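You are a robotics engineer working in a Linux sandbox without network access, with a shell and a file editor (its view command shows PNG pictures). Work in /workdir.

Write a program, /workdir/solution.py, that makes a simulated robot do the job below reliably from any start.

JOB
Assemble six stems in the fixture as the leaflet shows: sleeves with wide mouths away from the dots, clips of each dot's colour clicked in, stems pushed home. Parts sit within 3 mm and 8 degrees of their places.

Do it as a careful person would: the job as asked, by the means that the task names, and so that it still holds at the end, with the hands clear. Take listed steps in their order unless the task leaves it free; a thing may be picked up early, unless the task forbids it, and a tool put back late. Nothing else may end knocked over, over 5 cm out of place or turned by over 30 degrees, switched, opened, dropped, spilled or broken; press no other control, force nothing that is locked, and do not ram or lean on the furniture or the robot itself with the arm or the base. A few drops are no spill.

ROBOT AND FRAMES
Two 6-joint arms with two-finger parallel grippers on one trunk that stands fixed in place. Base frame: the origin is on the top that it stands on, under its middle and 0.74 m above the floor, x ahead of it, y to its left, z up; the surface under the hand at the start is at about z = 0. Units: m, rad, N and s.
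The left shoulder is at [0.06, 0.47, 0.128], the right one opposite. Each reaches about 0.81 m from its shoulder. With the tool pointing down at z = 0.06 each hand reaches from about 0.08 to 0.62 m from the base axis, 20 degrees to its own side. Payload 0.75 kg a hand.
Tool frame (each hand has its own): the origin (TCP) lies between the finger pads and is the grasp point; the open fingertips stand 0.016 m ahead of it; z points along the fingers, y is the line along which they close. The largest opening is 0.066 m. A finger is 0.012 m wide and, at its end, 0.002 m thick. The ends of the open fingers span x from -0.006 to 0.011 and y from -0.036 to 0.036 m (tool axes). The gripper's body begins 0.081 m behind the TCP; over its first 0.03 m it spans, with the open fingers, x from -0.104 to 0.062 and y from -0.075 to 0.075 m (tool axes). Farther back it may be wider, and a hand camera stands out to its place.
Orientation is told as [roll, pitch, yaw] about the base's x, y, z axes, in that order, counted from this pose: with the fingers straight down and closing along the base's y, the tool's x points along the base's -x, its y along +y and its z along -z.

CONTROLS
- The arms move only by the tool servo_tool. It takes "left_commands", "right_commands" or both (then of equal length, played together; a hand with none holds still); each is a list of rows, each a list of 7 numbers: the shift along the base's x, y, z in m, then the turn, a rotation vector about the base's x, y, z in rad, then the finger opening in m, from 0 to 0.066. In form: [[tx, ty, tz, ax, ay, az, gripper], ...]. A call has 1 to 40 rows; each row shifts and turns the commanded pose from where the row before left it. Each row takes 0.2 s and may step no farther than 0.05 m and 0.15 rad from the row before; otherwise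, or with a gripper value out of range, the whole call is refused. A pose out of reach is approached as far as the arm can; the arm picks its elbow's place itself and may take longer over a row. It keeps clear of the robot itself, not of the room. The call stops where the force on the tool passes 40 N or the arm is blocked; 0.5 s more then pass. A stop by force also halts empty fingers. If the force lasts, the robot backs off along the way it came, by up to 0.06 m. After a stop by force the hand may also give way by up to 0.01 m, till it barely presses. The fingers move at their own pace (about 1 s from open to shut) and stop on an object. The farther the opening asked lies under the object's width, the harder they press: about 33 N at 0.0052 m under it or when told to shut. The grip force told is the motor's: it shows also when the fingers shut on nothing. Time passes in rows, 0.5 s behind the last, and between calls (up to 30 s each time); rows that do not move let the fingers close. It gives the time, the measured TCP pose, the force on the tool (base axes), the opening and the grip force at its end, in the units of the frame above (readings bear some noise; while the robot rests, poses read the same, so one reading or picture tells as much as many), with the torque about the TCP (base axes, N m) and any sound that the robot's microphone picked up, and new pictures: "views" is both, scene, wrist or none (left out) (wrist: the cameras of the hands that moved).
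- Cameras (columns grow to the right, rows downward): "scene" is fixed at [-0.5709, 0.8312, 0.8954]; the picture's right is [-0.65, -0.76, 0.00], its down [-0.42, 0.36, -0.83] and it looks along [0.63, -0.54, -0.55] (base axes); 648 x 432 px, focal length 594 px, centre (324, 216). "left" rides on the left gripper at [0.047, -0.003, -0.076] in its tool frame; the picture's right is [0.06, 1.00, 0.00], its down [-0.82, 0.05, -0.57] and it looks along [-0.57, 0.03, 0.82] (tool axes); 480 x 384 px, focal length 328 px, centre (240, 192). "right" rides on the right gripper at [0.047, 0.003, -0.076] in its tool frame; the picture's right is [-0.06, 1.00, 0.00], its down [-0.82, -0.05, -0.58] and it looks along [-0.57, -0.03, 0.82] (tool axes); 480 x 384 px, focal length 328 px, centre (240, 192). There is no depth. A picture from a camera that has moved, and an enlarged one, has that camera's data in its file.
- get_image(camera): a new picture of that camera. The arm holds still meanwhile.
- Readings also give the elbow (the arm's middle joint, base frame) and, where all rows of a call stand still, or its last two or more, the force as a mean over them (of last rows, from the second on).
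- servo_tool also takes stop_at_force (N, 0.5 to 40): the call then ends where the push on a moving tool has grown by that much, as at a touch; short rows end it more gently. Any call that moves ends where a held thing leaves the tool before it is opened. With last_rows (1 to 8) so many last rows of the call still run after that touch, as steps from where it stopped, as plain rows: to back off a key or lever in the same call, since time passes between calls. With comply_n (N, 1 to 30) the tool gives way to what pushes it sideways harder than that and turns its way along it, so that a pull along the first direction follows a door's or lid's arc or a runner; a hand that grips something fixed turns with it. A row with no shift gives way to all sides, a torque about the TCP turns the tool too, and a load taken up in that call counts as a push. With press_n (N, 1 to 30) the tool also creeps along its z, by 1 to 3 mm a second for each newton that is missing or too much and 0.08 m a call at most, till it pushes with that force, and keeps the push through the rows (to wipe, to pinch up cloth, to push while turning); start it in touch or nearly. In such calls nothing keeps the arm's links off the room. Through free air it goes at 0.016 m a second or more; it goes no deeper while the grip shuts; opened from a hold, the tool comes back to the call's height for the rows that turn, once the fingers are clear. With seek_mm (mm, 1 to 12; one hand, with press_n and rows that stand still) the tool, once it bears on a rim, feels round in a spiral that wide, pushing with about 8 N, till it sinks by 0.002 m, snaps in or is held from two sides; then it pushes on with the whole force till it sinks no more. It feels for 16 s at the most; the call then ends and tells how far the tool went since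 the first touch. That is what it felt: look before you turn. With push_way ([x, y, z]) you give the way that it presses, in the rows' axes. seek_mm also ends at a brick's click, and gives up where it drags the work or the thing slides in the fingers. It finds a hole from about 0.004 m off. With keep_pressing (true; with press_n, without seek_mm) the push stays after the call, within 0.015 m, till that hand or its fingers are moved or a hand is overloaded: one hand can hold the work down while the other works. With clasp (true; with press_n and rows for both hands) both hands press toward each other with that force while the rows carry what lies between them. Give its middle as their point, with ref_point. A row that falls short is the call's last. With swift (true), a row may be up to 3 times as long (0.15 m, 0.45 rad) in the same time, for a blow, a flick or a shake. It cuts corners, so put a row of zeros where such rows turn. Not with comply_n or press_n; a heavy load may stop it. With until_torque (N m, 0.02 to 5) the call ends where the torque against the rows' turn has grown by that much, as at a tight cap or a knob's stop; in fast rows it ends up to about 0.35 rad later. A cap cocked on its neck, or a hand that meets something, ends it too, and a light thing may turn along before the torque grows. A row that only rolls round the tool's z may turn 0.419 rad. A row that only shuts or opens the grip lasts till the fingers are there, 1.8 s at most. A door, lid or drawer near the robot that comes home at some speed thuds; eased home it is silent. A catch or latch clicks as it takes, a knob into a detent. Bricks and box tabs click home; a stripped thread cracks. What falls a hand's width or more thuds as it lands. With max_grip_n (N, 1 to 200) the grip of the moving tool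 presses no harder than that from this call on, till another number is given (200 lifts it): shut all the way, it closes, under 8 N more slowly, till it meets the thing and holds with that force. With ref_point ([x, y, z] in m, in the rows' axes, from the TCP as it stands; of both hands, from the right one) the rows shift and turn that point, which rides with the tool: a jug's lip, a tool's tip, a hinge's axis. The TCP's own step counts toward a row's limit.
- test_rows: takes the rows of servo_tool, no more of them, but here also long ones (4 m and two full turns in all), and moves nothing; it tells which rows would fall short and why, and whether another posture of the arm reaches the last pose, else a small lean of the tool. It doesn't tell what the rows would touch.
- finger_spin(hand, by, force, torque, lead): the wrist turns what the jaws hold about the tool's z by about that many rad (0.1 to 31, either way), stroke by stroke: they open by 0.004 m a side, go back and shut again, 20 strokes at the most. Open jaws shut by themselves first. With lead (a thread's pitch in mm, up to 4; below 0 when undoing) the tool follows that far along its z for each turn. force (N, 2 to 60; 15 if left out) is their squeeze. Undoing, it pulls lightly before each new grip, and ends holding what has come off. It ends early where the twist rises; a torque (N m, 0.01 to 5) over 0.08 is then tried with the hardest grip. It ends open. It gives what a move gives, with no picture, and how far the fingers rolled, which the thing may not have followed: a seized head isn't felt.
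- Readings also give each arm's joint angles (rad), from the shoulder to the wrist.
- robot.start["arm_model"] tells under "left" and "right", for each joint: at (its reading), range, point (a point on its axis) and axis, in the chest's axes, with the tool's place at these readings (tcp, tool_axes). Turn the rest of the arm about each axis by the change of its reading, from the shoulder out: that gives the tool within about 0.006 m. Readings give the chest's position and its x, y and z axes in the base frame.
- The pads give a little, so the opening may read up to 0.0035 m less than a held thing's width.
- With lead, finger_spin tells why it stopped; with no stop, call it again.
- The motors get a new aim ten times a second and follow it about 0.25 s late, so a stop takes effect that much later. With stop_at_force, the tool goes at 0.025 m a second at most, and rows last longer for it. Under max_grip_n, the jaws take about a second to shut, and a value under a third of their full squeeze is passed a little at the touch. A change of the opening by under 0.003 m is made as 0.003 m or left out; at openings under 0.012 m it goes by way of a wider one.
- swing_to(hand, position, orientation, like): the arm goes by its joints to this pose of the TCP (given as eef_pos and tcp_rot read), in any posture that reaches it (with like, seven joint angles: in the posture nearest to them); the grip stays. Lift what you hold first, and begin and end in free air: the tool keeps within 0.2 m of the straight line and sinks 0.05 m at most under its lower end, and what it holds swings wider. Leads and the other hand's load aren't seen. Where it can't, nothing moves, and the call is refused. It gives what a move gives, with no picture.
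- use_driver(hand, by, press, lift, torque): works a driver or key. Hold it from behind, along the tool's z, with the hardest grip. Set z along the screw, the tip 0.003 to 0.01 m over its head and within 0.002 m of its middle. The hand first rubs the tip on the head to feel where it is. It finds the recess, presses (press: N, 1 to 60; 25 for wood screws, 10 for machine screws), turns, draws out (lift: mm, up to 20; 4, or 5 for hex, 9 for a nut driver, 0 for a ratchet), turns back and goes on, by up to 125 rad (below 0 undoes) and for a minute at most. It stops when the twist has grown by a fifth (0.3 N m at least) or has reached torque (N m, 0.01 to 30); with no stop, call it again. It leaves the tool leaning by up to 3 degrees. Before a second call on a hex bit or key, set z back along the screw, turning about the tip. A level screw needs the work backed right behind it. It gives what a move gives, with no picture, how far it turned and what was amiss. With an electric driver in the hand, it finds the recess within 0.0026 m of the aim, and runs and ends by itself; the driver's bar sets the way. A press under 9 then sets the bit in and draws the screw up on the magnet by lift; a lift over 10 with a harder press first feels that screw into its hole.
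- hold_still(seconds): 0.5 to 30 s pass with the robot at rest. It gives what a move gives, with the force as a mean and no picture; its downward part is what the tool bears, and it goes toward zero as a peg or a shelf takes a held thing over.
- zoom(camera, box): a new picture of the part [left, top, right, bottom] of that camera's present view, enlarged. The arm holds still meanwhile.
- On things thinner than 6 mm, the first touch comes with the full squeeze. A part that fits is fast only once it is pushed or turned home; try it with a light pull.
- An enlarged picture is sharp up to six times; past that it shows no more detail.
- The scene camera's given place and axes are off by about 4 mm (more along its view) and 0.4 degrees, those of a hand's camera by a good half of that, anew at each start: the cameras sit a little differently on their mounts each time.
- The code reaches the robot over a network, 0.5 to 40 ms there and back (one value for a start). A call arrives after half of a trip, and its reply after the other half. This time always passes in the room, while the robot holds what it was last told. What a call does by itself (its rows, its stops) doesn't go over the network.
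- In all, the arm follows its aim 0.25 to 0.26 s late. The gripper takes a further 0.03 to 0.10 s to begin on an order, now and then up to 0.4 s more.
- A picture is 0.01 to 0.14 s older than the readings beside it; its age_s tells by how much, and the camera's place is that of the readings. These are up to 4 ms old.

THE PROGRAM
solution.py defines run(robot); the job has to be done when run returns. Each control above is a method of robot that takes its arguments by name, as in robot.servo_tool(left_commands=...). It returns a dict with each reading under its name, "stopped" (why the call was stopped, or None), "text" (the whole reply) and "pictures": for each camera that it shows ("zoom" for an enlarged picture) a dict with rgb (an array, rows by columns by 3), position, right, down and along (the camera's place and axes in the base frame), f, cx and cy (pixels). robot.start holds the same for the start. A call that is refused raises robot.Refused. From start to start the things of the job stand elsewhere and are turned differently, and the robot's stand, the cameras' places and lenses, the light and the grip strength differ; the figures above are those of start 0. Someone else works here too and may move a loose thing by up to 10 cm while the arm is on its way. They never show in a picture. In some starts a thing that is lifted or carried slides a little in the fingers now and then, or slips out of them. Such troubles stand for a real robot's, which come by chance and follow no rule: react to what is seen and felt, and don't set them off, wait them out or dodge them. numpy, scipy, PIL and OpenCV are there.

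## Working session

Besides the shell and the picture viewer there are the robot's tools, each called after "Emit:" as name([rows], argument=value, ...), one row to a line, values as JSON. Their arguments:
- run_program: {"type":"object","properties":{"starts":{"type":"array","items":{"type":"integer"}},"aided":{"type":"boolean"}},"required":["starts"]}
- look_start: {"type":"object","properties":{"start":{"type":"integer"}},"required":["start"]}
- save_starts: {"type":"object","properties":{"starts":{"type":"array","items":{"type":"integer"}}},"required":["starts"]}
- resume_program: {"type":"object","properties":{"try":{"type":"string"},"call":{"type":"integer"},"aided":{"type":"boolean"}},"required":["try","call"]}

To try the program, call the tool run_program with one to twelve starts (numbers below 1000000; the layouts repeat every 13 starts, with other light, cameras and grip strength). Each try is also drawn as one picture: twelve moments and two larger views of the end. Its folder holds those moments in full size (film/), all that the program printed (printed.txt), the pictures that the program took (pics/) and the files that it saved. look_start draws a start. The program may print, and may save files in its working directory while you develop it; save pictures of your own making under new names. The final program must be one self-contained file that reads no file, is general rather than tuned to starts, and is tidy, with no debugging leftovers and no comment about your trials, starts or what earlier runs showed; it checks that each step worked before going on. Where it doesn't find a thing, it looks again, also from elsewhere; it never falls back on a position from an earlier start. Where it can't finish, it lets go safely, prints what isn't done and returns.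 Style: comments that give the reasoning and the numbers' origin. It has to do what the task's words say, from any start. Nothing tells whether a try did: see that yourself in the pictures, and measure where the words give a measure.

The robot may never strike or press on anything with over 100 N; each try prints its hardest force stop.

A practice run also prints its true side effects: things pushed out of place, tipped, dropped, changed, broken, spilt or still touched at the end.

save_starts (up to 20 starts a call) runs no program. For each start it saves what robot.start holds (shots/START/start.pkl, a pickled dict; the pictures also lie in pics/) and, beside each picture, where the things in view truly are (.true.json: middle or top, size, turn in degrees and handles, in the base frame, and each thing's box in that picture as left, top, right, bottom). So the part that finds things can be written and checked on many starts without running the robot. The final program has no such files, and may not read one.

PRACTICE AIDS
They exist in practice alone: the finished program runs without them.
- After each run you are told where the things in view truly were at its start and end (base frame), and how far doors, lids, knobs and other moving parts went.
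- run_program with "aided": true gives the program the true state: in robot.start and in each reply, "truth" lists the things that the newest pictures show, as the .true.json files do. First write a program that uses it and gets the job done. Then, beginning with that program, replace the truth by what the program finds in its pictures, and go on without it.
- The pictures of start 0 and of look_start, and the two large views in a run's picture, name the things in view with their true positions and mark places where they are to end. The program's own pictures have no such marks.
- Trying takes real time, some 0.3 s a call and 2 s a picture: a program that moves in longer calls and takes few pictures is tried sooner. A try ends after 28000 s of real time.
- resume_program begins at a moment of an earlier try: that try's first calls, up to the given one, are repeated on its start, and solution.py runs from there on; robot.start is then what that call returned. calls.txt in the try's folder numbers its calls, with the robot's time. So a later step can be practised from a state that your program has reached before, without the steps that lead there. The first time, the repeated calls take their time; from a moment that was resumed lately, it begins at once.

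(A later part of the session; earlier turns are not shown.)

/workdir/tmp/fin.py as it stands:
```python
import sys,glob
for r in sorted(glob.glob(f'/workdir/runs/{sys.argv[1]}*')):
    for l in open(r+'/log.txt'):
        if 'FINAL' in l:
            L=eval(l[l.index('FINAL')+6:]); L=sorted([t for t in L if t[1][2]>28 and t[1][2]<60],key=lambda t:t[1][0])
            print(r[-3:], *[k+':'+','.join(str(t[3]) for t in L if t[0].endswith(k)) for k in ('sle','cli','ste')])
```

Emit:
run_program(starts=[220,221,222,223,224,225,226,227,228,229,231,232], aided=true)

```text
start 220: the program ran to its end; ended at 1188 s after 823 calls; force stops 0; side effects: none; picture: runs/060_start220/film.png
truly, at the start (base frame, m): large grey sleeve middle [0.16, 0.09, 0.013], turned 22.0 degrees; thick orange stem middle [0.232, 0.296, 0.006], turned -92.0 degrees; large grey sleeve middle [0.21, -0.442, 0.013], turned -69.0 degrees; thick orange stem middle [0.286, 0.333, 0.006], turned -87.0 degrees; large grey sleeve middle [0.442, -0.167, 0.013], turned 39.0 degrees; thick orange stem middle [0.131, 0.272, 0.006], turned -109.0 degrees; large grey sleeve middle [0.382, -0.389, 0.013], turned 80.0 degrees; thick orange stem middle [0.342, 0.347, 0.006], turned -94.0 degrees; large grey sleeve middle [0.515, -0.35, 0.013], turned 2.0 degrees; thick orange stem middle [0.419, 0.236, 0.006], turned -90.0 degrees; large grey sleeve middle [0.479, -0.439, 0.013], turned -148.0 degrees; thick orange stem middle [0.55, 0.423, 0.006], turned -7.0 degrees; clip board middle [0.146, -0.231, 0.008], turned -73.0 degrees; leaflet middle [0.628, -0.051, 0.133], turned -94.0 degrees
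truly, at the end (base frame, m): large grey sleeve middle [0.245, 0.001, 0.043], turned -90.0 degrees; thick orange stem middle [0.245, -0.031, 0.04], turned -90.0 degrees; large grey sleeve middle [0.485, 0.001, 0.043], turned -90.0 degrees; thick orange stem middle [0.293, -0.031, 0.04], turned -90.0 degrees; large grey sleeve middle [0.293, 0.001, 0.043], turned -90.0 degrees; thick orange stem middle [0.485, -0.031, 0.04], turned -90.0 degrees; large grey sleeve middle [0.437, 0.001, 0.043], turned -90.0 degrees; thick orange stem middle [0.436, -0.032, 0.04], turned -90.0 degrees; large grey sleeve middle [0.342, 0.001, 0.043], turned -90.0 degrees; thick orange stem middle [0.341, -0.031, 0.04], turned -90.0 degrees; large grey sleeve middle [0.39, 0.001, 0.043], turned -90.0 degrees; thick orange stem middle [0.39, -0.031, 0.04], turned -90.0 degrees; red clip middle [0.245, -0.002, 0.055], turned -89.0 degrees; green clip middle [0.437, -0.002, 0.055], turned -89.0 degrees; blue clip middle [0.293, -0.002, 0.055], turned -89.0 degrees; red clip middle [0.485, -0.002, 0.055], turned -90.0 degrees
All six stems are assembled.

start 221: the program ran to its end; ended at 1404 s after 969 calls; force stops 0; side effects: none; picture: runs/060_start221/film.png
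truly, at the start (base frame, m): large grey sleeve middle [0.15, -0.043, 0.013], turned -97.0 degrees; thick orange stem middle [0.12, 0.244, 0.006], turned -117.0 degrees; large grey sleeve middle [0.324, -0.347, 0.013], turned 94.0 degrees; thick orange stem middle [0.29, 0.396, 0.006], turned -93.0 degrees; large grey sleeve middle [0.423, -0.181, 0.013], turned 158.0 degrees; thick orange stem middle [0.339, 0.298, 0.006], turned -86.0 degrees; large grey sleeve middle [0.09, -0.271, 0.013], turned 151.0 degrees; thick orange stem middle [0.388, 0.274, 0.006], turned -94.0 degrees; large grey sleeve middle [0.515, -0.309, 0.013], turned -99.0 degrees; thick orange stem middle [0.432, 0.308, 0.006], turned -90.0 degrees; large grey sleeve middle [0.434, -0.407, 0.013], turned -80.0 degrees; thick orange stem middle [0.557, 0.338, 0.006], turned 38.0 degrees; clip board middle [0.25, -0.259, 0.008], turned -93.0 degrees; cordless inspection lamp middle [0.101, 0.739, 0.238], turned -145.0 degrees
truly, at the end (base frame, m): large grey sleeve middle [0.245, 0.001, 0.043], turned -90.0 degrees; thick orange stem middle [0.486, -0.032, 0.04], turned -90.0 degrees; large grey sleeve middle [0.437, 0.001, 0.043], turned -90.0 degrees; thick orange stem middle [0.388, -0.032, 0.04], turned -90.0 degrees; large grey sleeve middle [0.388, 0.001, 0.043], turned -90.0 degrees; thick orange stem middle [0.438, -0.031, 0.04], turned -90.0 degrees; large grey sleeve middle [0.486, 0.001, 0.043], turned -90.0 degrees; thick orange stem middle [0.342, -0.031, 0.04], turned -90.0 degrees; large grey sleeve middle [0.293, 0.001, 0.043], turned -90.0 degrees; thick orange stem middle [0.293, -0.031, 0.04], turned -90.0 degrees; large grey sleeve middle [0.342, 0.001, 0.043],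 turned -90.0 degrees; thick orange stem middle [0.245, -0.031, 0.04], turned -90.0 degrees; red clip middle [0.245, -0.002, 0.055], turned -91.0 degrees; blue clip middle [0.293, -0.002, 0.055], turned -90.0 degrees; green clip middle [0.342, -0.002, 0.055], turned -90.0 degrees; blue clip middle [0.388, -0.002, 0.055], turned -91.0 degrees
Bay 3: the sleeve has slipped out.
Bay 4: the sleeve does not sit in its cradle.
Bay 5: the sleeve does not sit in its cradle.
Bay 2: the fingers did not close on the blue clip.
Bay 6: the fingers did not close on the red clip.
Bay 6: the clip has not clicked in.
All six stems are assembled.

start 222: the program ran to its end; ended at 1407 s after 946 calls; force stops 0; side effects: none; picture: runs/060_start222/film.png
truly, at the start (base frame, m): large grey sleeve middle [0.074, -0.227, 0.013], turned -80.0 degrees; thick orange stem middle [0.154, 0.187, 0.006], turned 85.0 degrees; large grey sleeve middle [0.488, -0.247, 0.013], turned 178.0 degrees; thick orange stem middle [0.256, 0.203, 0.006], turned -73.0 degrees; large grey sleeve middle [0.308, -0.311, 0.013], turned 91.0 degrees; thick orange stem middle [0.324, 0.309, 0.006], turned -88.0 degrees; large grey sleeve middle [0.451, -0.364, 0.013], turned -81.0 degrees; thick orange stem middle [0.372, 0.349, 0.006], turned -86.0 degrees; large grey sleeve middle [0.455, -0.14, 0.013], turned -10.0 degrees; thick orange stem middle [0.42, 0.225, 0.006], turned -92.0 degrees; large grey sleeve middle [0.246, -0.498, 0.013], turned -120.0 degrees; thick orange stem middle [0.598, 0.341, 0.006], turned -114.0 degrees; clip board middle [0.238, -0.279, 0.008], turned -92.0 degrees; leaflet middle [0.634, 0.01, 0.133], turned -89.0 degrees
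truly, at the end (base frame, m): large grey sleeve middle [0.485, 0.001, 0.043], turned -90.0 degrees; thick orange stem middle [0.245, -0.031, 0.04], turned -90.0 degrees; large grey sleeve middle [0.341, 0.001, 0.043], turned -90.0 degrees; thick orange stem middle [0.294, -0.031, 0.04], turned -90.0 degrees; large grey sleeve middle [0.437, 0.001, 0.043], turned -90.0 degrees; thick orange stem middle [0.438, -0.032, 0.04], turned -90.0 degrees; large grey sleeve middle [0.389, 0.001, 0.043], turned -90.0 degrees; thick orange stem middle [0.389, -0.031, 0.04], turned -90.0 degrees; large grey sleeve middle [0.246, 0.001, 0.043], turned -90.0 degrees; thick orange stem middle [0.341, -0.031, 0.04], turned -90.0 degrees; large grey sleeve middle [0.294, 0.001, 0.043], turned -90.0 degrees; thick orange stem middle [0.486, -0.032, 0.04], turned -90.0 degrees; red clip middle [0.485, -0.002, 0.055], turned -91.0 degrees; blue clip middle [0.389, -0.002, 0.055], turned -90.0 degrees; green clip middle [0.341, -0.002, 0.055], turned -90.0 degrees; blue clip middle [0.294, -0.002, 0.055], turned -90.0 degrees
Bay 5: the sleeve does not sit in its cradle.
Bay 2: the blue clip has slipped out.
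Bay 6: the clip has not clicked in.
Bay 6: the fingers did not close on the red clip.
Bay 3: the stem is not home.
Bay 3: the stem is not home.
Bay 3: the stem is not home.
All six stems are assembled.

start 223: the program ran to its end; ended at 1290 s after 872 calls; force stops 0; side effects: none; picture: runs/060_start223/film.png
truly, at the start (base frame, m): large grey sleeve middle [0.073, -0.159, 0.013], turned 55.0 degrees; thick orange stem middle [0.043, 0.183, 0.006], turned -173.0 degrees; large grey sleeve middle [0.438, -0.38, 0.013], turned 99.0 degrees; thick orange stem middle [0.23, 0.299, 0.006], turned -88.0 degrees; large grey sleeve middle [0.362, -0.236, 0.013], turned 166.0 degrees; thick orange stem middle [0.272, 0.311, 0.006], turned -92.0 degrees; large grey sleeve middle [0.269, -0.23, 0.013], turned -86.0 degrees; thick orange stem middle [0.335, 0.272, 0.006], turned -91.0 degrees; large grey sleeve middle [0.3, -0.131, 0.013], turned 11.0 degrees; thick orange stem middle [0.174, 0.379, 0.006], turned -92.0 degrees; large grey sleeve middle [0.307, -0.378, 0.013], turned 96.0 degrees; thick orange stem middle [0.518, 0.357, 0.006], turned 52.0 degrees; red clip middle [0.208, -0.199, 0.02], turned -91.0 degrees; blue clip middle [0.207, -0.275, 0.02], turned -91.0 degrees; green clip middle [0.206, -0.351, 0.02], turned -91.0 degrees; blue clip middle [0.206, -0.313, 0.02], turned -91.0 degrees
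truly, at the end (base frame, m): large grey sleeve middle [0.243, 0.001, 0.043], turned -90.0 degrees; thick orange stem middle [0.195, -0.031, 0.04], turned -90.0 degrees; large grey sleeve middle [0.34, 0.001, 0.043], turned -90.0 degrees; thick orange stem middle [0.436, -0.031, 0.04], turned -90.0 degrees; large grey sleeve middle [0.435, 0.001, 0.043], turned -90.0 degrees; thick orange stem middle [0.242, -0.031, 0.04], turned -90.0 degrees; large grey sleeve middle [0.388, 0.001, 0.043], turned -90.0 degrees; thick orange stem middle [0.34, -0.031, 0.04], turned -90.0 degrees; large grey sleeve middle [0.195, 0.001, 0.043], turned -90.0 degrees; thick orange stem middle [0.387, -0.031, 0.04], turned -90.0 degrees; large grey sleeve middle [0.291, 0.001, 0.043], turned -90.0 degrees; thick orange stem middle [0.291, -0.031, 0.04], turned -90.0 degrees; red clip middle [0.195, -0.002, 0.055], turned -90.0 degrees; blue clip middle [0.34, -0.002, 0.055], turned -88.0 degrees; green clip middle [0.388, -0.002, 0.055], turned -91.0 degrees; blue clip middle [0.243, -0.002, 0.055], turned -91.0 degrees
Bay 6: the sleeve does not sit in its cradle.
Bay 2: the stem is stuck.
All six stems are assembled.

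start 224: the program ran to its end; ended at 1409 s after 961 calls; force stops 0; side effects: none; picture: runs/060_start224/film.png
truly, at the start (base frame, m): large grey sleeve middle [0.507, -0.415, 0.013], turned -106.0 degrees; thick orange stem middle [0.267, 0.216, 0.006], turned -79.0 degrees; large grey sleeve middle [0.286, -0.46, 0.013], turned 99.0 degrees; thick orange stem middle [0.106, 0.294, 0.006], turned -112.0 degrees; large grey sleeve middle [0.368, -0.251, 0.013], turned -110.0 degrees; thick orange stem middle [0.325, 0.276, 0.006], turned -88.0 degrees; large grey sleeve middle [0.409, -0.4, 0.013], turned -53.0 degrees; thick orange stem middle [0.38, 0.224, 0.006], turned -85.0 degrees; large grey sleeve middle [0.638, -0.296, 0.013], turned -16.0 degrees; thick orange stem middle [0.447, 0.332, 0.006], turned -94.0 degrees; large grey sleeve middle [0.444, -0.264, 0.013], turned -91.0 degrees; thick orange stem middle [0.64, 0.338, 0.006], turned -54.0 degrees; red clip middle [0.128, -0.235, 0.02], turned -70.0 degrees; clip board middle [0.147, -0.288, 0.008], turned -70.0 degrees
truly, at the end (base frame, m): large grey sleeve middle [0.294, 0.001, 0.043], turned -90.0 degrees; thick orange stem middle [0.246, -0.031, 0.04], turned -90.0 degrees; large grey sleeve middle [0.245, 0.001, 0.043], turned -90.0 degrees; thick orange stem middle [0.485, -0.031, 0.04], turned -90.0 degrees; large grey sleeve middle [0.436, 0.001, 0.043], turned -90.0 degrees; thick orange stem middle [0.389, -0.031, 0.04], turned -90.0 degrees; large grey sleeve middle [0.342, 0.001, 0.043], turned -90.0 degrees; thick orange stem middle [0.436, -0.031, 0.04], turned -90.0 degrees; large grey sleeve middle [0.485, 0.001, 0.043], turned -90.0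 degrees; thick orange stem middle [0.293, -0.031, 0.04], turned -90.0 degrees; large grey sleeve middle [0.389, 0.001, 0.043], turned -90.0 degrees; thick orange stem middle [0.342, -0.031, 0.04], turned -90.0 degrees; red clip middle [0.245, -0.002, 0.055], turned -90.0 degrees; blue clip middle [0.294, -0.002, 0.055], turned -92.0 degrees; green clip middle [0.342, -0.002, 0.055], turned -89.0 degrees; blue clip middle [0.389, -0.002, 0.055], turned -91.0 degrees
Bay 5: the clip has not clicked in.
Bay 5: the fingers did not close on the green clip.
Bay 5: the fingers did not close on the green clip.
Bay 4: the stem is stuck.
All six stems are assembled.

start 225: the program ran to its end; ended at 1248 s after 861 calls; force stops 0; side effects: none; picture: runs/060_start225/film.png
truly, at the start (base frame, m): large grey sleeve middle [0.272, -0.191, 0.013], turned -84.0 degrees; thick orange stem middle [0.206, 0.293, 0.006], turned -91.0 degrees; large grey sleeve middle [0.0, -0.272, 0.013], turned 98.0 degrees; thick orange stem middle [0.245, 0.304, 0.006], turned -90.0 degrees; large grey sleeve middle [0.494, -0.407, 0.013], turned 162.0 degrees; thick orange stem middle [0.097, 0.195, 0.006], turned 129.0 degrees; large grey sleeve middle [0.405, -0.497, 0.013], turned -14.0 degrees; thick orange stem middle [0.312, 0.252, 0.006], turned -93.0 degrees; large grey sleeve middle [0.389, -0.231, 0.013], turned -32.0 degrees; thick orange stem middle [0.374, 0.32, 0.006], turned -95.0 degrees; large grey sleeve middle [0.294, -0.335, 0.013], turned 179.0 degrees; thick orange stem middle [0.483, 0.374, 0.006], turned 114.0 degrees; red clip middle [0.183, -0.178, 0.02], turned -93.0 degrees; blue clip middle [0.179, -0.254, 0.02], turned -93.0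 degrees; green clip middle [0.175, -0.329, 0.02], turned -93.0 degrees; blue clip middle [0.177, -0.291, 0.02], turned -93.0 degrees
truly, at the end (base frame, m): large grey sleeve middle [0.339, 0.001, 0.043], turned -90.0 degrees; thick orange stem middle [0.436, -0.032, 0.04], turned -90.0 degrees; large grey sleeve middle [0.388, 0.001, 0.043], turned -90.0 degrees; thick orange stem middle [0.196, -0.031, 0.04], turned -90.0 degrees; large grey sleeve middle [0.435, 0.001, 0.043], turned -90.0 degrees; thick orange stem middle [0.244, -0.031, 0.04], turned -90.0 degrees; large grey sleeve middle [0.195, 0.001, 0.043], turned -90.0 degrees; thick orange stem middle [0.388, -0.032, 0.04], turned -90.0 degrees; large grey sleeve middle [0.292, 0.001, 0.043], turned -90.0 degrees; thick orange stem middle [0.339, -0.031, 0.04], turned -90.0 degrees; large grey sleeve middle [0.244, 0.001, 0.043], turned -90.0 degrees; thick orange stem middle [0.291, -0.031, 0.04], turned -90.0 degrees; red clip middle [0.435, -0.002, 0.055], turned -90.0 degrees; blue clip middle [0.339, -0.002, 0.055], turned -91.0 degrees; green clip middle [0.388, -0.002, 0.055], turned -91.0 degrees; blue clip middle [0.244, -0.002, 0.055], turned -90.0 degrees
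Bay 3: the clip has not clicked in.
Bay 6: the clip has not clicked in.
All six stems are assembled.

start 226: the program ran to its end; ended at 1171 s after 833 calls; force stops 0; side effects: none; picture: runs/060_start226/film.png
truly, at the start (base frame, m): large grey sleeve middle [0.366, -0.23, 0.013], turned -104.0 degrees; thick orange stem middle [0.153, 0.221, 0.006], turned -61.0 degrees; large grey sleeve middle [0.311, -0.489, 0.013], turned 24.0 degrees; thick orange stem middle [0.271, 0.249, 0.006], turned -100.0 degrees; large grey sleeve middle [0.263, -0.361, 0.013], turned 73.0 degrees; thick orange stem middle [0.551, 0.349, 0.006], turned 43.0 degrees; large grey sleeve middle [0.333, -0.357, 0.013], turned -93.0 degrees; thick orange stem middle [0.335, 0.223, 0.006], turned -96.0 degrees; large grey sleeve middle [0.458, -0.407, 0.013], turned 95.0 degrees; thick orange stem middle [0.391, 0.304, 0.006], turned -87.0 degrees; large grey sleeve middle [0.497, -0.279, 0.013], turned 176.0 degrees; thick orange stem middle [0.43, 0.306, 0.006], turned -90.0 degrees; red clip middle [0.187, -0.164, 0.02], turned -100.0 degrees; blue clip middle [0.173, -0.239, 0.02], turned -100.0 degrees; green clip middle [0.16, -0.314, 0.02], turned -100.0 degrees; blue clip middle [0.167, -0.276, 0.02], turned -100.0 degrees
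truly, at the end (base frame, m): large grey sleeve middle [0.436, 0.001, 0.043], turned -90.0 degrees; thick orange stem middle [0.436, -0.032, 0.04], turned -90.0 degrees; large grey sleeve middle [0.292, 0.001, 0.043], turned -90.0 degrees; thick orange stem middle [0.195, -0.031, 0.04], turned -90.0 degrees; large grey sleeve middle [0.244, 0.001, 0.043], turned -90.0 degrees; thick orange stem middle [0.243, -0.031, 0.04], turned -90.0 degrees; large grey sleeve middle [0.339, 0.001, 0.043], turned -90.0 degrees; thick orange stem middle [0.388, -0.032, 0.04], turned -90.0 degrees; large grey sleeve middle [0.388, 0.001, 0.043], turned -90.0 degrees; thick orange stem middle [0.34, -0.031, 0.04], turned -90.0 degrees; large grey sleeve middle [0.196, 0.001, 0.043], turned -90.0 degrees; thick orange stem middle [0.292, -0.031, 0.04], turned -90.0 degrees; red clip middle [0.196, -0.002, 0.055], turned -89.0 degrees; blue clip middle [0.244, -0.002, 0.055], turned -90.0 degrees; green clip middle [0.388, -0.002, 0.055], turned -90.0 degrees; blue clip middle [0.339, -0.002, 0.055], turned -91.0 degrees
Bay 1: the fingers don't get down beside the red clip.
All six stems are assembled.

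start 227: the program ran to its end; ended at 1251 s after 843 calls; force stops 0; side effects: none; picture: runs/060_start227/film.png
truly, at the start (base frame, m): large grey sleeve middle [0.097, -0.259, 0.013], turned -104.0 degrees; thick orange stem middle [0.121, 0.318, 0.006], turned -147.0 degrees; large grey sleeve middle [0.241, -0.484, 0.013], turned 41.0 degrees; thick orange stem middle [0.143, 0.177, 0.006], turned 8.0 degrees; large grey sleeve middle [0.084, -0.012, 0.013], turned -95.0 degrees; thick orange stem middle [0.29, 0.297, 0.006], turned -91.0 degrees; large grey sleeve middle [0.327, -0.377, 0.013], turned 5.0 degrees; thick orange stem middle [0.34, 0.246, 0.006], turned -83.0 degrees; large grey sleeve middle [0.6, -0.349, 0.013], turned 52.0 degrees; thick orange stem middle [0.385, 0.297, 0.006], turned -89.0 degrees; large grey sleeve middle [0.419, -0.268, 0.013], turned 85.0 degrees; thick orange stem middle [0.453, 0.243, 0.006], turned -90.0 degrees; red clip middle [0.212, -0.154, 0.02], turned -88.0 degrees; clip board middle [0.215, -0.249, 0.008], turned -88.0 degrees; cordless inspection lamp middle [0.051, 0.739, 0.238], turned -145.0 degrees
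truly, at the end (base frame, m): large grey sleeve middle [0.435, 0.001, 0.043], turned -90.0 degrees; thick orange stem middle [0.435, -0.031, 0.04], turned -90.0 degrees; large grey sleeve middle [0.291, 0.001, 0.043], turned -90.0 degrees; thick orange stem middle [0.387, -0.031, 0.04], turned -90.0 degrees; large grey sleeve middle [0.195, 0.001, 0.043], turned -90.0 degrees; thick orange stem middle [0.195, -0.031, 0.04], turned -90.0 degrees; large grey sleeve middle [0.387, 0.001, 0.043], turned -90.0 degrees; thick orange stem middle [0.34, -0.031, 0.04], turned -90.0 degrees; large grey sleeve middle [0.244, 0.001, 0.043], turned -90.0 degrees; thick orange stem middle [0.292, -0.031, 0.04], turned -90.0 degrees; large grey sleeve middle [0.34, 0.001, 0.043], turned -90.0 degrees; thick orange stem middle [0.243, -0.031, 0.04], turned -90.0 degrees; red clip middle [0.195, -0.002, 0.055], turned -90.0 degrees; blue clip middle [0.34, -0.002, 0.055], turned -91.0 degrees; green clip middle [0.387, -0.002, 0.055], turned -90.0 degrees; blue clip middle [0.244, -0.002, 0.055], turned -91.0 degrees
Bay 6: the stem is stuck.
All six stems are assembled.

start 228: the program ran to its end; ended at 1234 s after 877 calls; force stops 0; side effects: none; picture: runs/060_start228/film.png
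truly, at the start (base frame, m): large grey sleeve middle [0.34, -0.191, 0.013], turned -87.0 degrees; thick orange stem middle [0.214, 0.333, 0.006], turned -96.0 degrees; large grey sleeve middle [0.303, -0.414, 0.013], turned 54.0 degrees; thick orange stem middle [0.147, 0.191, 0.006], turned -98.0 degrees; large grey sleeve middle [0.426, -0.428, 0.013], turned 1.0 degrees; thick orange stem middle [0.292, 0.357, 0.006], turned -86.0 degrees; large grey sleeve middle [-0.004, -0.236, 0.013], turned 74.0 degrees; thick orange stem middle [0.34, 0.399, 0.006], turned -94.0 degrees; large grey sleeve middle [0.432, -0.166, 0.013], turned -64.0 degrees; thick orange stem middle [0.385, 0.297, 0.006], turned -89.0 degrees; large grey sleeve middle [0.473, -0.281, 0.013], turned -168.0 degrees; thick orange stem middle [0.489, 0.413, 0.006], turned -91.0 degrees; clip board middle [0.2, -0.3, 0.008], turned -96.0 degrees; cordless inspection lamp middle [0.051, 0.739, 0.238], turned -145.0 degrees
truly, at the end (base frame, m): large grey sleeve middle [0.387, 0.001, 0.043], turned -90.0 degrees; thick orange stem middle [0.435, -0.032, 0.04], turned -90.0 degrees; large grey sleeve middle [0.291, 0.001, 0.043], turned -90.0 degrees; thick orange stem middle [0.195, -0.031, 0.04], turned -90.0 degrees; large grey sleeve middle [0.244, 0.001, 0.043], turned -90.0 degrees; thick orange stem middle [0.34, -0.031, 0.04], turned -90.0 degrees; large grey sleeve middle [0.435, 0.001, 0.043], turned -90.0 degrees; thick orange stem middle [0.291, -0.031, 0.04], turned -90.0 degrees; large grey sleeve middle [0.196, 0.001, 0.043], turned -90.0 degrees; thick orange stem middle [0.388, -0.031, 0.04], turned -90.0 degrees; large grey sleeve middle [0.34, 0.001, 0.043], turned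 -90.0 degrees; thick orange stem middle [0.243, -0.031, 0.04], turned -90.0 degrees; red clip middle [0.435, -0.002, 0.055], turned -90.0 degrees; blue clip middle [0.244, -0.002, 0.055], turned -90.0 degrees; green clip middle [0.291, -0.002, 0.055], turned -90.0 degrees; red clip middle [0.196, -0.002, 0.055], turned -90.0 degrees
Bay 6: the sleeve is caught on the posts.
Bay 6: the sleeve has turned in the fingers.
Bay 6: the sleeve does not sit in its cradle.
All six stems are assembled.

start 229: the program ran to its end; ended at 1360 s after 784 calls; force stops 0; side effects: none; picture: runs/060_start229/film.png
truly, at the start (base frame, m): large grey sleeve middle [0.124, -0.053, 0.013], turned -92.0 degrees; thick orange stem middle [0.063, 0.258, 0.006], turned 161.0 degrees; large grey sleeve middle [0.513, -0.408, 0.013], turned 169.0 degrees; thick orange stem middle [0.483, 0.341, 0.006], turned 94.0 degrees; large grey sleeve middle [0.233, -0.137, 0.013], turned 1.0 degrees; thick orange stem middle [0.258, 0.307, 0.006], turned 86.0 degrees; large grey sleeve middle [0.412, -0.297, 0.013], turned -10.0 degrees; thick orange stem middle [0.352, 0.381, 0.006], turned -80.0 degrees; large grey sleeve middle [0.365, -0.173, 0.013], turned 132.0 degrees; thick orange stem middle [0.242, 0.121, 0.006], turned -167.0 degrees; large grey sleeve middle [-0.014, -0.213, 0.013], turned -111.0 degrees; thick orange stem middle [0.421, 0.288, 0.006], turned -90.0 degrees; clip board middle [0.211, -0.293, 0.008], turned -87.0 degrees; cordless inspection lamp middle [0.051, 0.739, 0.238], turned -145.0 degrees
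truly, at the end (base frame, m): large grey sleeve middle [0.244, 0.002, 0.043], turned -90.0 degrees; thick orange stem middle [0.063, 0.258, 0.006], turned 161.0 degrees; large grey sleeve middle [0.339, 0.001, 0.043], turned -90.0 degrees; thick orange stem middle [0.483, 0.341, 0.006], turned 94.0 degrees; large grey sleeve middle [0.195, 0.001, 0.043], turned -90.0 degrees; thick orange stem middle [0.258, 0.307, 0.006], turned 86.0 degrees; large grey sleeve middle [0.291, 0.002, 0.043], turned -90.0 degrees; thick orange stem middle [0.352, 0.381, 0.006], turned -80.0 degrees; large grey sleeve middle [0.387, 0.002, 0.043], turned -90.0 degrees; thick orange stem middle [0.194, -0.031, 0.04], turned -90.0 degrees; large grey sleeve middle [0.435, 0.002, 0.043], turned -90.0 degrees; thick orange stem middle [0.421, 0.288, 0.006], turned -90.0 degrees; red clip middle [0.195, -0.002, 0.055], turned -88.0 degrees; blue clip middle [0.339, -0.002, 0.055], turned -90.0 degrees; blue clip middle [0.244, -0.001, 0.055], turned -90.0 degrees; green clip middle [0.291, -0.001, 0.055], turned -91.0 degrees
Bay 2: the fingers did not close on the blue clip.
Bay 2: the blue clip has slipped out.
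Bay 3: the right arm did not get there.
Bay 3: the green clip has slipped out.
Bay 5: no green clip is to be found.
Bay 5: no green clip is to be found.
Bay 5: no green clip is to be found.
Bay 5: no green clip is to be found.
Bay 5: no green clip is to be found.
Bay 5: no green clip is to be found.
Bay 5: no green clip is to be found.
Bay 5: no green clip is to be found.
Bay 5: no green clip is to be found.
Bay 5: no green clip is to be found.
Bay 5: no green clip is to be found.
Bay 5: no green clip is to be found.
Giving up: bay 5 can't be finished.
Not done: the last check in bay 1, the stem in bay 2, the last check in bay 2, the stem in bay 3, the last check in bay 3, the stem in bay 4, the last check in bay 4, the clip in bay 5, the stem in bay 5, the last check in bay 5, the clip in bay 6, the stem in bay 6, the last check in bay 6.

start 231: the program ran to its end; ended at 1159 s after 790 calls; force stops 0; side effects: none; picture: runs/060_start231/film.png
truly, at the start (base frame, m): large grey sleeve middle [0.437, -0.165, 0.013], turned 161.0 degrees; thick orange stem middle [0.165, 0.209, 0.006], turned -171.0 degrees; large grey sleeve middle [0.443, -0.481, 0.013], turned 164.0 degrees; thick orange stem middle [0.18, 0.32, 0.006], turned -170.0 degrees; large grey sleeve middle [0.578, -0.33, 0.013], turned 145.0 degrees; thick orange stem middle [0.352, 0.216, 0.006], turned -88.0 degrees; large grey sleeve middle [0.332, -0.372, 0.013], turned -22.0 degrees; thick orange stem middle [0.61, 0.337, 0.006], turned -61.0 degrees; large grey sleeve middle [0.378, -0.253, 0.013], turned -3.0 degrees; thick orange stem middle [0.425, 0.277, 0.006], turned -79.0 degrees; large grey sleeve middle [0.259, -0.463, 0.013], turned -7.0 degrees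; thick orange stem middle [0.491, 0.271, 0.006], turned -87.0 degrees; clip board middle [0.171, -0.3, 0.008], turned -80.0 degrees
truly, at the end (base frame, m): large grey sleeve middle [0.246, 0.001, 0.043], turned -90.0 degrees; thick orange stem middle [0.485, -0.031, 0.04], turned -90.0 degrees; large grey sleeve middle [0.293, 0.001, 0.043], turned -90.0 degrees; thick orange stem middle [0.246, -0.031, 0.04], turned -90.0 degrees; large grey sleeve middle [0.389, 0.001, 0.043], turned -90.0 degrees; thick orange stem middle [0.292, -0.031, 0.04], turned -90.0 degrees; large grey sleeve middle [0.485, 0.001, 0.043], turned -90.0 degrees; thick orange stem middle [0.437, -0.031, 0.04], turned -90.0 degrees; large grey sleeve middle [0.437, 0.001, 0.043], turned -90.0 degrees; thick orange stem middle [0.342, -0.031, 0.04], turned -90.0 degrees; large grey sleeve middle [0.342, 0.001, 0.043], turned -90.0 degrees; thick orange stem middle [0.388, -0.031, 0.04], turned -90.0 degrees; red clip middle [0.485, -0.002, 0.055], turned -90.0 degrees; blue clip middle [0.293, -0.002, 0.055], turned -90.0 degrees; green clip middle [0.437, -0.002, 0.055], turned -91.0 degrees; blue clip middle [0.389, -0.002, 0.055], turned -91.0 degrees
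All six stems are assembled.

start 232: the program ran to its end; ended at 1175 s after 810 calls; force stops 0; side effects: none; picture: runs/060_start232/film.png
truly, at the start (base frame, m): large grey sleeve middle [0.286, -0.317, 0.013], turned -89.0 degrees; thick orange stem middle [0.12, 0.106, 0.006], turned -109.0 degrees; large grey sleeve middle [0.424, -0.494, 0.013], turned 14.0 degrees; thick orange stem middle [0.139, 0.348, 0.006], turned -1.0 degrees; large grey sleeve middle [0.314, -0.17, 0.013], turned 106.0 degrees; thick orange stem middle [0.298, 0.337, 0.006], turned -89.0 degrees; large grey sleeve middle [0.412, -0.265, 0.013], turned -111.0 degrees; thick orange stem middle [0.376, 0.203, 0.006], turned -83.0 degrees; large grey sleeve middle [0.112, -0.124, 0.013], turned -170.0 degrees; thick orange stem middle [0.489, 0.347, 0.006], turned -96.0 degrees; large grey sleeve middle [0.538, -0.355, 0.013], turned -140.0 degrees; thick orange stem middle [0.439, 0.307, 0.006], turned -91.0 degrees; red clip middle [0.201, -0.223, 0.02], turned -89.0 degrees; blue clip middle [0.202, -0.299, 0.02], turned -89.0 degrees; red clip middle [0.201, -0.261, 0.02], turned -89.0 degrees; clip board middle [0.202, -0.318, 0.008], turned -89.0 degrees
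truly, at the end (base frame, m): large grey sleeve middle [0.292, 0.001, 0.043], turned -90.0 degrees; thick orange stem middle [0.196, -0.031, 0.04], turned -90.0 degrees; large grey sleeve middle [0.244, 0.001, 0.043], turned -90.0 degrees; thick orange stem middle [0.434, -0.031, 0.04], turned -90.0 degrees; large grey sleeve middle [0.34, 0.001, 0.043], turned -90.0 degrees; thick orange stem middle [0.244, -0.031, 0.04], turned -90.0 degrees; large grey sleeve middle [0.435, 0.001, 0.043], turned -90.0 degrees; thick orange stem middle [0.292, -0.031, 0.04], turned -90.0 degrees; large grey sleeve middle [0.196, 0.001, 0.043], turned -90.0 degrees; thick orange stem middle [0.34, -0.031, 0.04], turned -90.0 degrees; large grey sleeve middle [0.387, 0.001, 0.043], turned -90.0 degrees; thick orange stem middle [0.388, -0.031, 0.04], turned -90.0 degrees; red clip middle [0.435, -0.002, 0.055], turned -88.0 degrees; blue clip middle [0.34, -0.002, 0.055], turned -92.0 degrees; green clip middle [0.292, -0.002, 0.055], turned -89.0 degrees; blue clip middle [0.244, -0.002, 0.055], turned -92.0 degrees
All six stems are assembled.
```

```bash
cd /workdir; python3 tmp/fin.py 060; grep -nE "MISHAP|ERROR|CHOSE|known" runs/060_start229/log.txt | cut -c1-220 | tail -60
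```

```text
220 sle:0,0,0,0,0,0 cli:0,0,0,0 ste:0,0,0,0,0,0
221 sle:0,0,0,0,0,0 cli:0,0,0,0 ste:0,0,0,0,0,0
222 sle:0,0,0,0,0,0 cli:0,0,0,0 ste:0,0,0,0,0,0
223 sle:0,0,0,0,0,0 cli:0,0,0,0 ste:0,0,0,0,0,0
224 sle:0,0,0,0,0,0 cli:0,0,0,0 ste:0,0,0,0,0,0
225 sle:0,0,0,0,0,0 cli:0,0,0,0 ste:0,0,0,0,0,0
226 sle:0,0,0,0,0,0 cli:0,0,0,0 ste:0,0,0,0,0,0
227 sle:0,0,0,0,0,0 cli:0,0,0,0 ste:0,0,0,0,0,0
228 sle:0,0,0,0,0,0 cli:0,0,0,0 ste:0,0,0,0,0,0
229 sle:0,0,0,0,0,0 cli:0,0,0,0 ste:0
231 sle:0,0,0,0,0,0 cli:0,0,0,0 ste:0,0,0,0,0,0
232 sle:0,0,0,0,0,0 cli:0,0,0,0 ste:0,0,0,0,0,0
2615:[688 1200s]  known [('red clip', [-108, -237], -87, 0, 0.69), ('stem', [171, 340], 94, 0, 0.76), ('stem', [-254, 256], 161, 0, 0.48), ('stem', [110, 280], -89, 0, 0.79), ('stem', [41, 375], -80, 0, 0.77), ('stem', [
2620:[691 1205s]  known [('red clip', [-108, -237], -87, 0, 0.69), ('stem', [171, 340], 94, 0, 0.76), ('stem', [-254, 256], 161, 0, 0.48), ('stem', [110, 280], -89, 0, 0.79), ('stem', [41, 375], -80, 0, 0.77), ('stem', [
2623:[693 1207s]  known [('red clip', [-108, -237], -87, 0, 0.69), ('stem', [171, 340], 94, 0, 0.76), ('stem', [-254, 256], 161, 0, 0.48), ('stem', [110, 280], -89, 0, 0.79), ('stem', [41, 375], -80, 0, 0.77), ('stem', [
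2628:[696 1217s]  known [('red clip', [-108, -237], -87, 0, 0.69), ('stem', [171, 340], 94, 0, 0.76), ('stem', [-254, 256], 161, 0, 0.48), ('stem', [110, 280], -89, 0, 0.79), ('stem', [41, 375], -80, 0, 0.77), ('stem', [
2631:[698 1220s]  known [('red clip', [-108, -237], -87, 0, 0.69), ('stem', [171, 340], 94, 0, 0.76), ('stem', [-254, 256], 161, 0, 0.48), ('stem', [110, 280], -89, 0, 0.79), ('stem', [41, 375], -80, 0, 0.77), ('stem', [
2634:[700 1222s]  known [('red clip', [-108, -237], -87, 0, 0.69), ('stem', [171, 340], 94, 0, 0.76), ('stem', [-254, 256], 161, 0, 0.48), ('stem', [110, 280], -89, 0, 0.79), ('stem', [41, 375], -80, 0, 0.77), ('stem', [
2637:[702 1227s]  known [('red clip', [-108, -237], -87, 0, 0.69), ('stem', [171, 340], 94, 0, 0.76), ('stem', [-254, 256], 161, 0, 0.48), ('stem', [110, 280], -89, 0, 0.79), ('stem', [41, 375], -80, 0, 0.77), ('stem', [
2642:[705 1232s]  known [('red clip', [-108, -237], -87, 0, 0.69), ('stem', [171, 340], 94, 0, 0.76), ('stem', [-254, 256], 161, 0, 0.48), ('stem', [110, 280], -89, 0, 0.79), ('stem', [41, 375], -80, 0, 0.77), ('stem', [
2645:[707 1234s]  known [('red clip', [-108, -237], -87, 0, 0.69), ('stem', [171, 340], 94, 0, 0.76), ('stem', [-254, 256], 161, 0, 0.48), ('stem', [110, 280], -89, 0, 0.79), ('stem', [41, 375], -80, 0, 0.77), ('stem', [
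2646:[707 1234s]  CHOSE None
2649:[709 1237s]  known [('red clip', [-108, -237], -87, 0, 0.69), ('stem', [171, 340], 94, 0, 0.76), ('stem', [-254, 256], 161, 0, 0.48), ('stem', [110, 280], -89, 0, 0.79), ('stem', [41, 375], -80, 0, 0.77), ('stem', [
2652:[711 1242s]  known [('red clip', [-108, -237], -87, 0, 0.69), ('stem', [171, 340], 94, 0, 0.76), ('stem', [-254, 256], 161, 0, 0.48), ('stem', [110, 280], -89, 0, 0.79), ('stem', [41, 375], -80, 0, 0.77), ('stem', [
2655:[713 1244s]  known [('red clip', [-108, -237], -87, 0, 0.69), ('stem', [171, 340], 94, 0, 0.76), ('stem', [-254, 256], 161, 0, 0.48), ('stem', [110, 280], -89, 0, 0.79), ('stem', [41, 375], -80, 0, 0.77), ('stem', [
2658:[715 1246s]  known [('red clip', [-108, -237], -87, 0, 0.69), ('stem', [171, 340], 94, 0, 0.76), ('stem', [-254, 256], 161, 0, 0.48), ('stem', [110, 280], -89, 0, 0.79), ('stem', [41, 375], -80, 0, 0.77), ('stem', [
2661:[717 1253s]  known [('red clip', [-108, -237], -87, 0, 0.69), ('stem', [171, 340], 94, 0, 0.76), ('stem', [-254, 256], 161, 0, 0.48), ('stem', [110, 280], -89, 0, 0.79), ('stem', [41, 375], -80, 0, 0.77), ('stem', [
2664:[719 1255s]  known [('red clip', [-108, -237], -87, 0, 0.69), ('stem', [171, 340], 94, 0, 0.76), ('stem', [-254, 256], 161, 0, 0.48), ('stem', [110, 280], -89, 0, 0.79), ('stem', [41, 375], -80, 0, 0.77), ('stem', [
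2669:[722 1264s]  known [('red clip', [-108, -237], -87, 0, 0.69), ('stem', [171, 340], 94, 0, 0.76), ('stem', [-254, 256], 161, 0, 0.48), ('stem', [110, 280], -89, 0, 0.79), ('stem', [41, 375], -80, 0, 0.77), ('stem', [
2672:[724 1266s]  known [('red clip', [-108, -237], -87, 0, 0.69), ('stem', [171, 340], 94, 0, 0.76), ('stem', [-254, 256], 161, 0, 0.48), ('stem', [110, 280], -89, 0, 0.79), ('stem', [41, 375], -80, 0, 0.77), ('stem', [
2675:[726 1269s]  known [('red clip', [-108, -237], -87, 0, 0.69), ('stem', [171, 340], 94, 0, 0.76), ('stem', [-254, 256], 161, 0, 0.48), ('stem', [110, 280], -89, 0, 0.79), ('stem', [41, 375], -80, 0, 0.77), ('stem', [
2678:[728 1271s]  known [('red clip', [-108, -237], -87, 0, 0.69), ('stem', [171, 340], 94, 0, 0.76), ('stem', [-254, 256], 161, 0, 0.48), ('stem', [110, 280], -89, 0, 0.79), ('stem', [41, 375], -80, 0, 0.77), ('stem', [
2681:[730 1280s]  known [('red clip', [-108, -237], -87, 0, 0.69), ('stem', [171, 340], 94, 0, 0.76), ('stem', [-254, 256], 161, 0, 0.48), ('stem', [110, 280], -89, 0, 0.79), ('stem', [41, 375], -80, 0, 0.77), ('stem', [
2684:[732 1282s]  known [('red clip', [-108, -237], -87, 0, 0.69), ('stem', [171, 340], 94, 0, 0.76), ('stem', [-254, 256], 161, 0, 0.48), ('stem', [110, 280], -89, 0, 0.79), ('stem', [41, 375], -80, 0, 0.77), ('stem', [
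2685:[732 1282s]  CHOSE None
2688:[734 1284s]  known [('red clip', [-108, -237], -87, 0, 0.69), ('stem', [171, 340], 94, 0, 0.76), ('stem', [-254, 256], 161, 0, 0.48), ('stem', [110, 280], -89, 0, 0.79), ('stem', [41, 375], -80, 0, 0.77), ('stem', [
2691:[736 1287s]  known [('red clip', [-108, -237], -87, 0, 0.69), ('stem', [171, 340], 94, 0, 0.76), ('stem', [-254, 256], 161, 0, 0.48), ('stem', [110, 280], -89, 0, 0.79), ('stem', [41, 375], -80, 0, 0.77), ('stem', [
2694:[738 1289s]  known [('red clip', [-108, -237], -87, 0, 0.69), ('stem', [171, 340], 94, 0, 0.76), ('stem', [-254, 256], 161, 0, 0.48), ('stem', [110, 280], -89, 0, 0.79), ('stem', [41, 375], -80, 0, 0.77), ('stem', [
2697:[740 1292s]  known [('red clip', [-108, -237], -87, 0, 0.69), ('stem', [171, 340], 94, 0, 0.76), ('stem', [-254, 256], 161, 0, 0.48), ('stem', [110, 280], -89, 0, 0.79), ('stem', [41, 375], -80, 0, 0.77), ('stem', [
2702:[743 1297s]  known [('red clip', [-108, -237], -87, 0, 0.69), ('stem', [171, 340], 94, 0, 0.76), ('stem', [-254, 256], 161, 0, 0.48), ('stem', [110, 280], -89, 0, 0.79), ('stem', [41, 375], -80, 0, 0.77), ('stem', [
2705:[745 1299s]  known [('red clip', [-108, -237], -87, 0, 0.69), ('stem', [171, 340], 94, 0, 0.76), ('stem', [-254, 256], 161, 0, 0.48), ('stem', [110, 280], -89, 0, 0.79), ('stem', [41, 375], -80, 0, 0.77), ('stem', [
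2710:[748 1308s]  known [('red clip', [-108, -237], -87, 0, 0.69), ('stem', [171, 340], 94, 0, 0.76), ('stem', [-254, 256], 161, 0, 0.48), ('stem', [110, 280], -89, 0, 0.79), ('stem', [41, 375], -80, 0, 0.77), ('stem', [
2713:[750 1311s]  known [('red clip', [-108, -237], -87, 0, 0.69), ('stem', [171, 340], 94, 0, 0.76), ('stem', [-254, 256], 161, 0, 0.48), ('stem', [110, 280], -89, 0, 0.79), ('stem', [41, 375], -80, 0, 0.77), ('stem', [
2716:[752 1313s]  known [('red clip', [-108, -237], -87, 0, 0.69), ('stem', [171, 340], 94, 0, 0.76), ('stem', [-254, 256], 161, 0, 0.48), ('stem', [110, 280], -89, 0, 0.79), ('stem', [41, 375], -80, 0, 0.77), ('stem', [
2719:[754 1320s]  known [('red clip', [-108, -237], -87, 0, 0.69), ('stem', [171, 340], 94, 0, 0.76), ('stem', [-254, 256], 161, 0, 0.48), ('stem', [110, 280], -89, 0, 0.79), ('stem', [41, 375], -80, 0, 0.77), ('stem', [
2725:[758 1339s]  known [('red clip', [-108, -237], -87, 0, 0.69), ('stem', [171, 340], 94, 0, 0.76), ('stem', [-254, 256], 161, 0, 0.48), ('stem', [110, 280], -89, 0, 0.79), ('stem', [41, 375], -80, 0, 0.77), ('stem', [
2728:[760 1341s]  known [('red clip', [-108, -237], -87, 0, 0.69), ('stem', [171, 340], 94, 0, 0.76), ('stem', [-254, 256], 161, 0, 0.48), ('stem', [110, 280], -89, 0, 0.79), ('stem', [41, 375], -80, 0, 0.77), ('stem', [
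2729:[760 1341s]  CHOSE None
2730:[760 1341s] MISHAP no green clip is to be found
2734:[762 1342s]  CHOSE None
2735:[762 1342s] MISHAP no green clip is to be found
2739:[764 1343s]  CHOSE None
2740:[764 1343s] MISHAP no green clip is to be found
2744:[766 1344s]  CHOSE None
2745:[766 1344s] MISHAP no green clip is to be found
2749:[768 1345s]  CHOSE None
2750:[768 1345s] MISHAP no green clip is to be found
2754:[770 1346s]  CHOSE None
2755:[770 1346s] MISHAP no green clip is to be found
2759:[772 1348s]  CHOSE None
2760:[772 1348s] MISHAP no green clip is to be found
2764:[774 1349s]  CHOSE None
2765:[774 1349s] MISHAP no green clip is to be found
2769:[776 1350s]  CHOSE None
2770:[776 1350s] MISHAP no green clip is to be found
2774:[778 1351s]  CHOSE None
2775:[778 1351s] MISHAP no green clip is to be found
2779:[780 1352s]  CHOSE None
2780:[780 1352s] MISHAP no green clip is to be found
2784:[782 1353s]  CHOSE None
2785:[782 1353s] MISHAP no green clip is to be found
2786:[782 1353s] MISHAP bay 5 can't be finished
```

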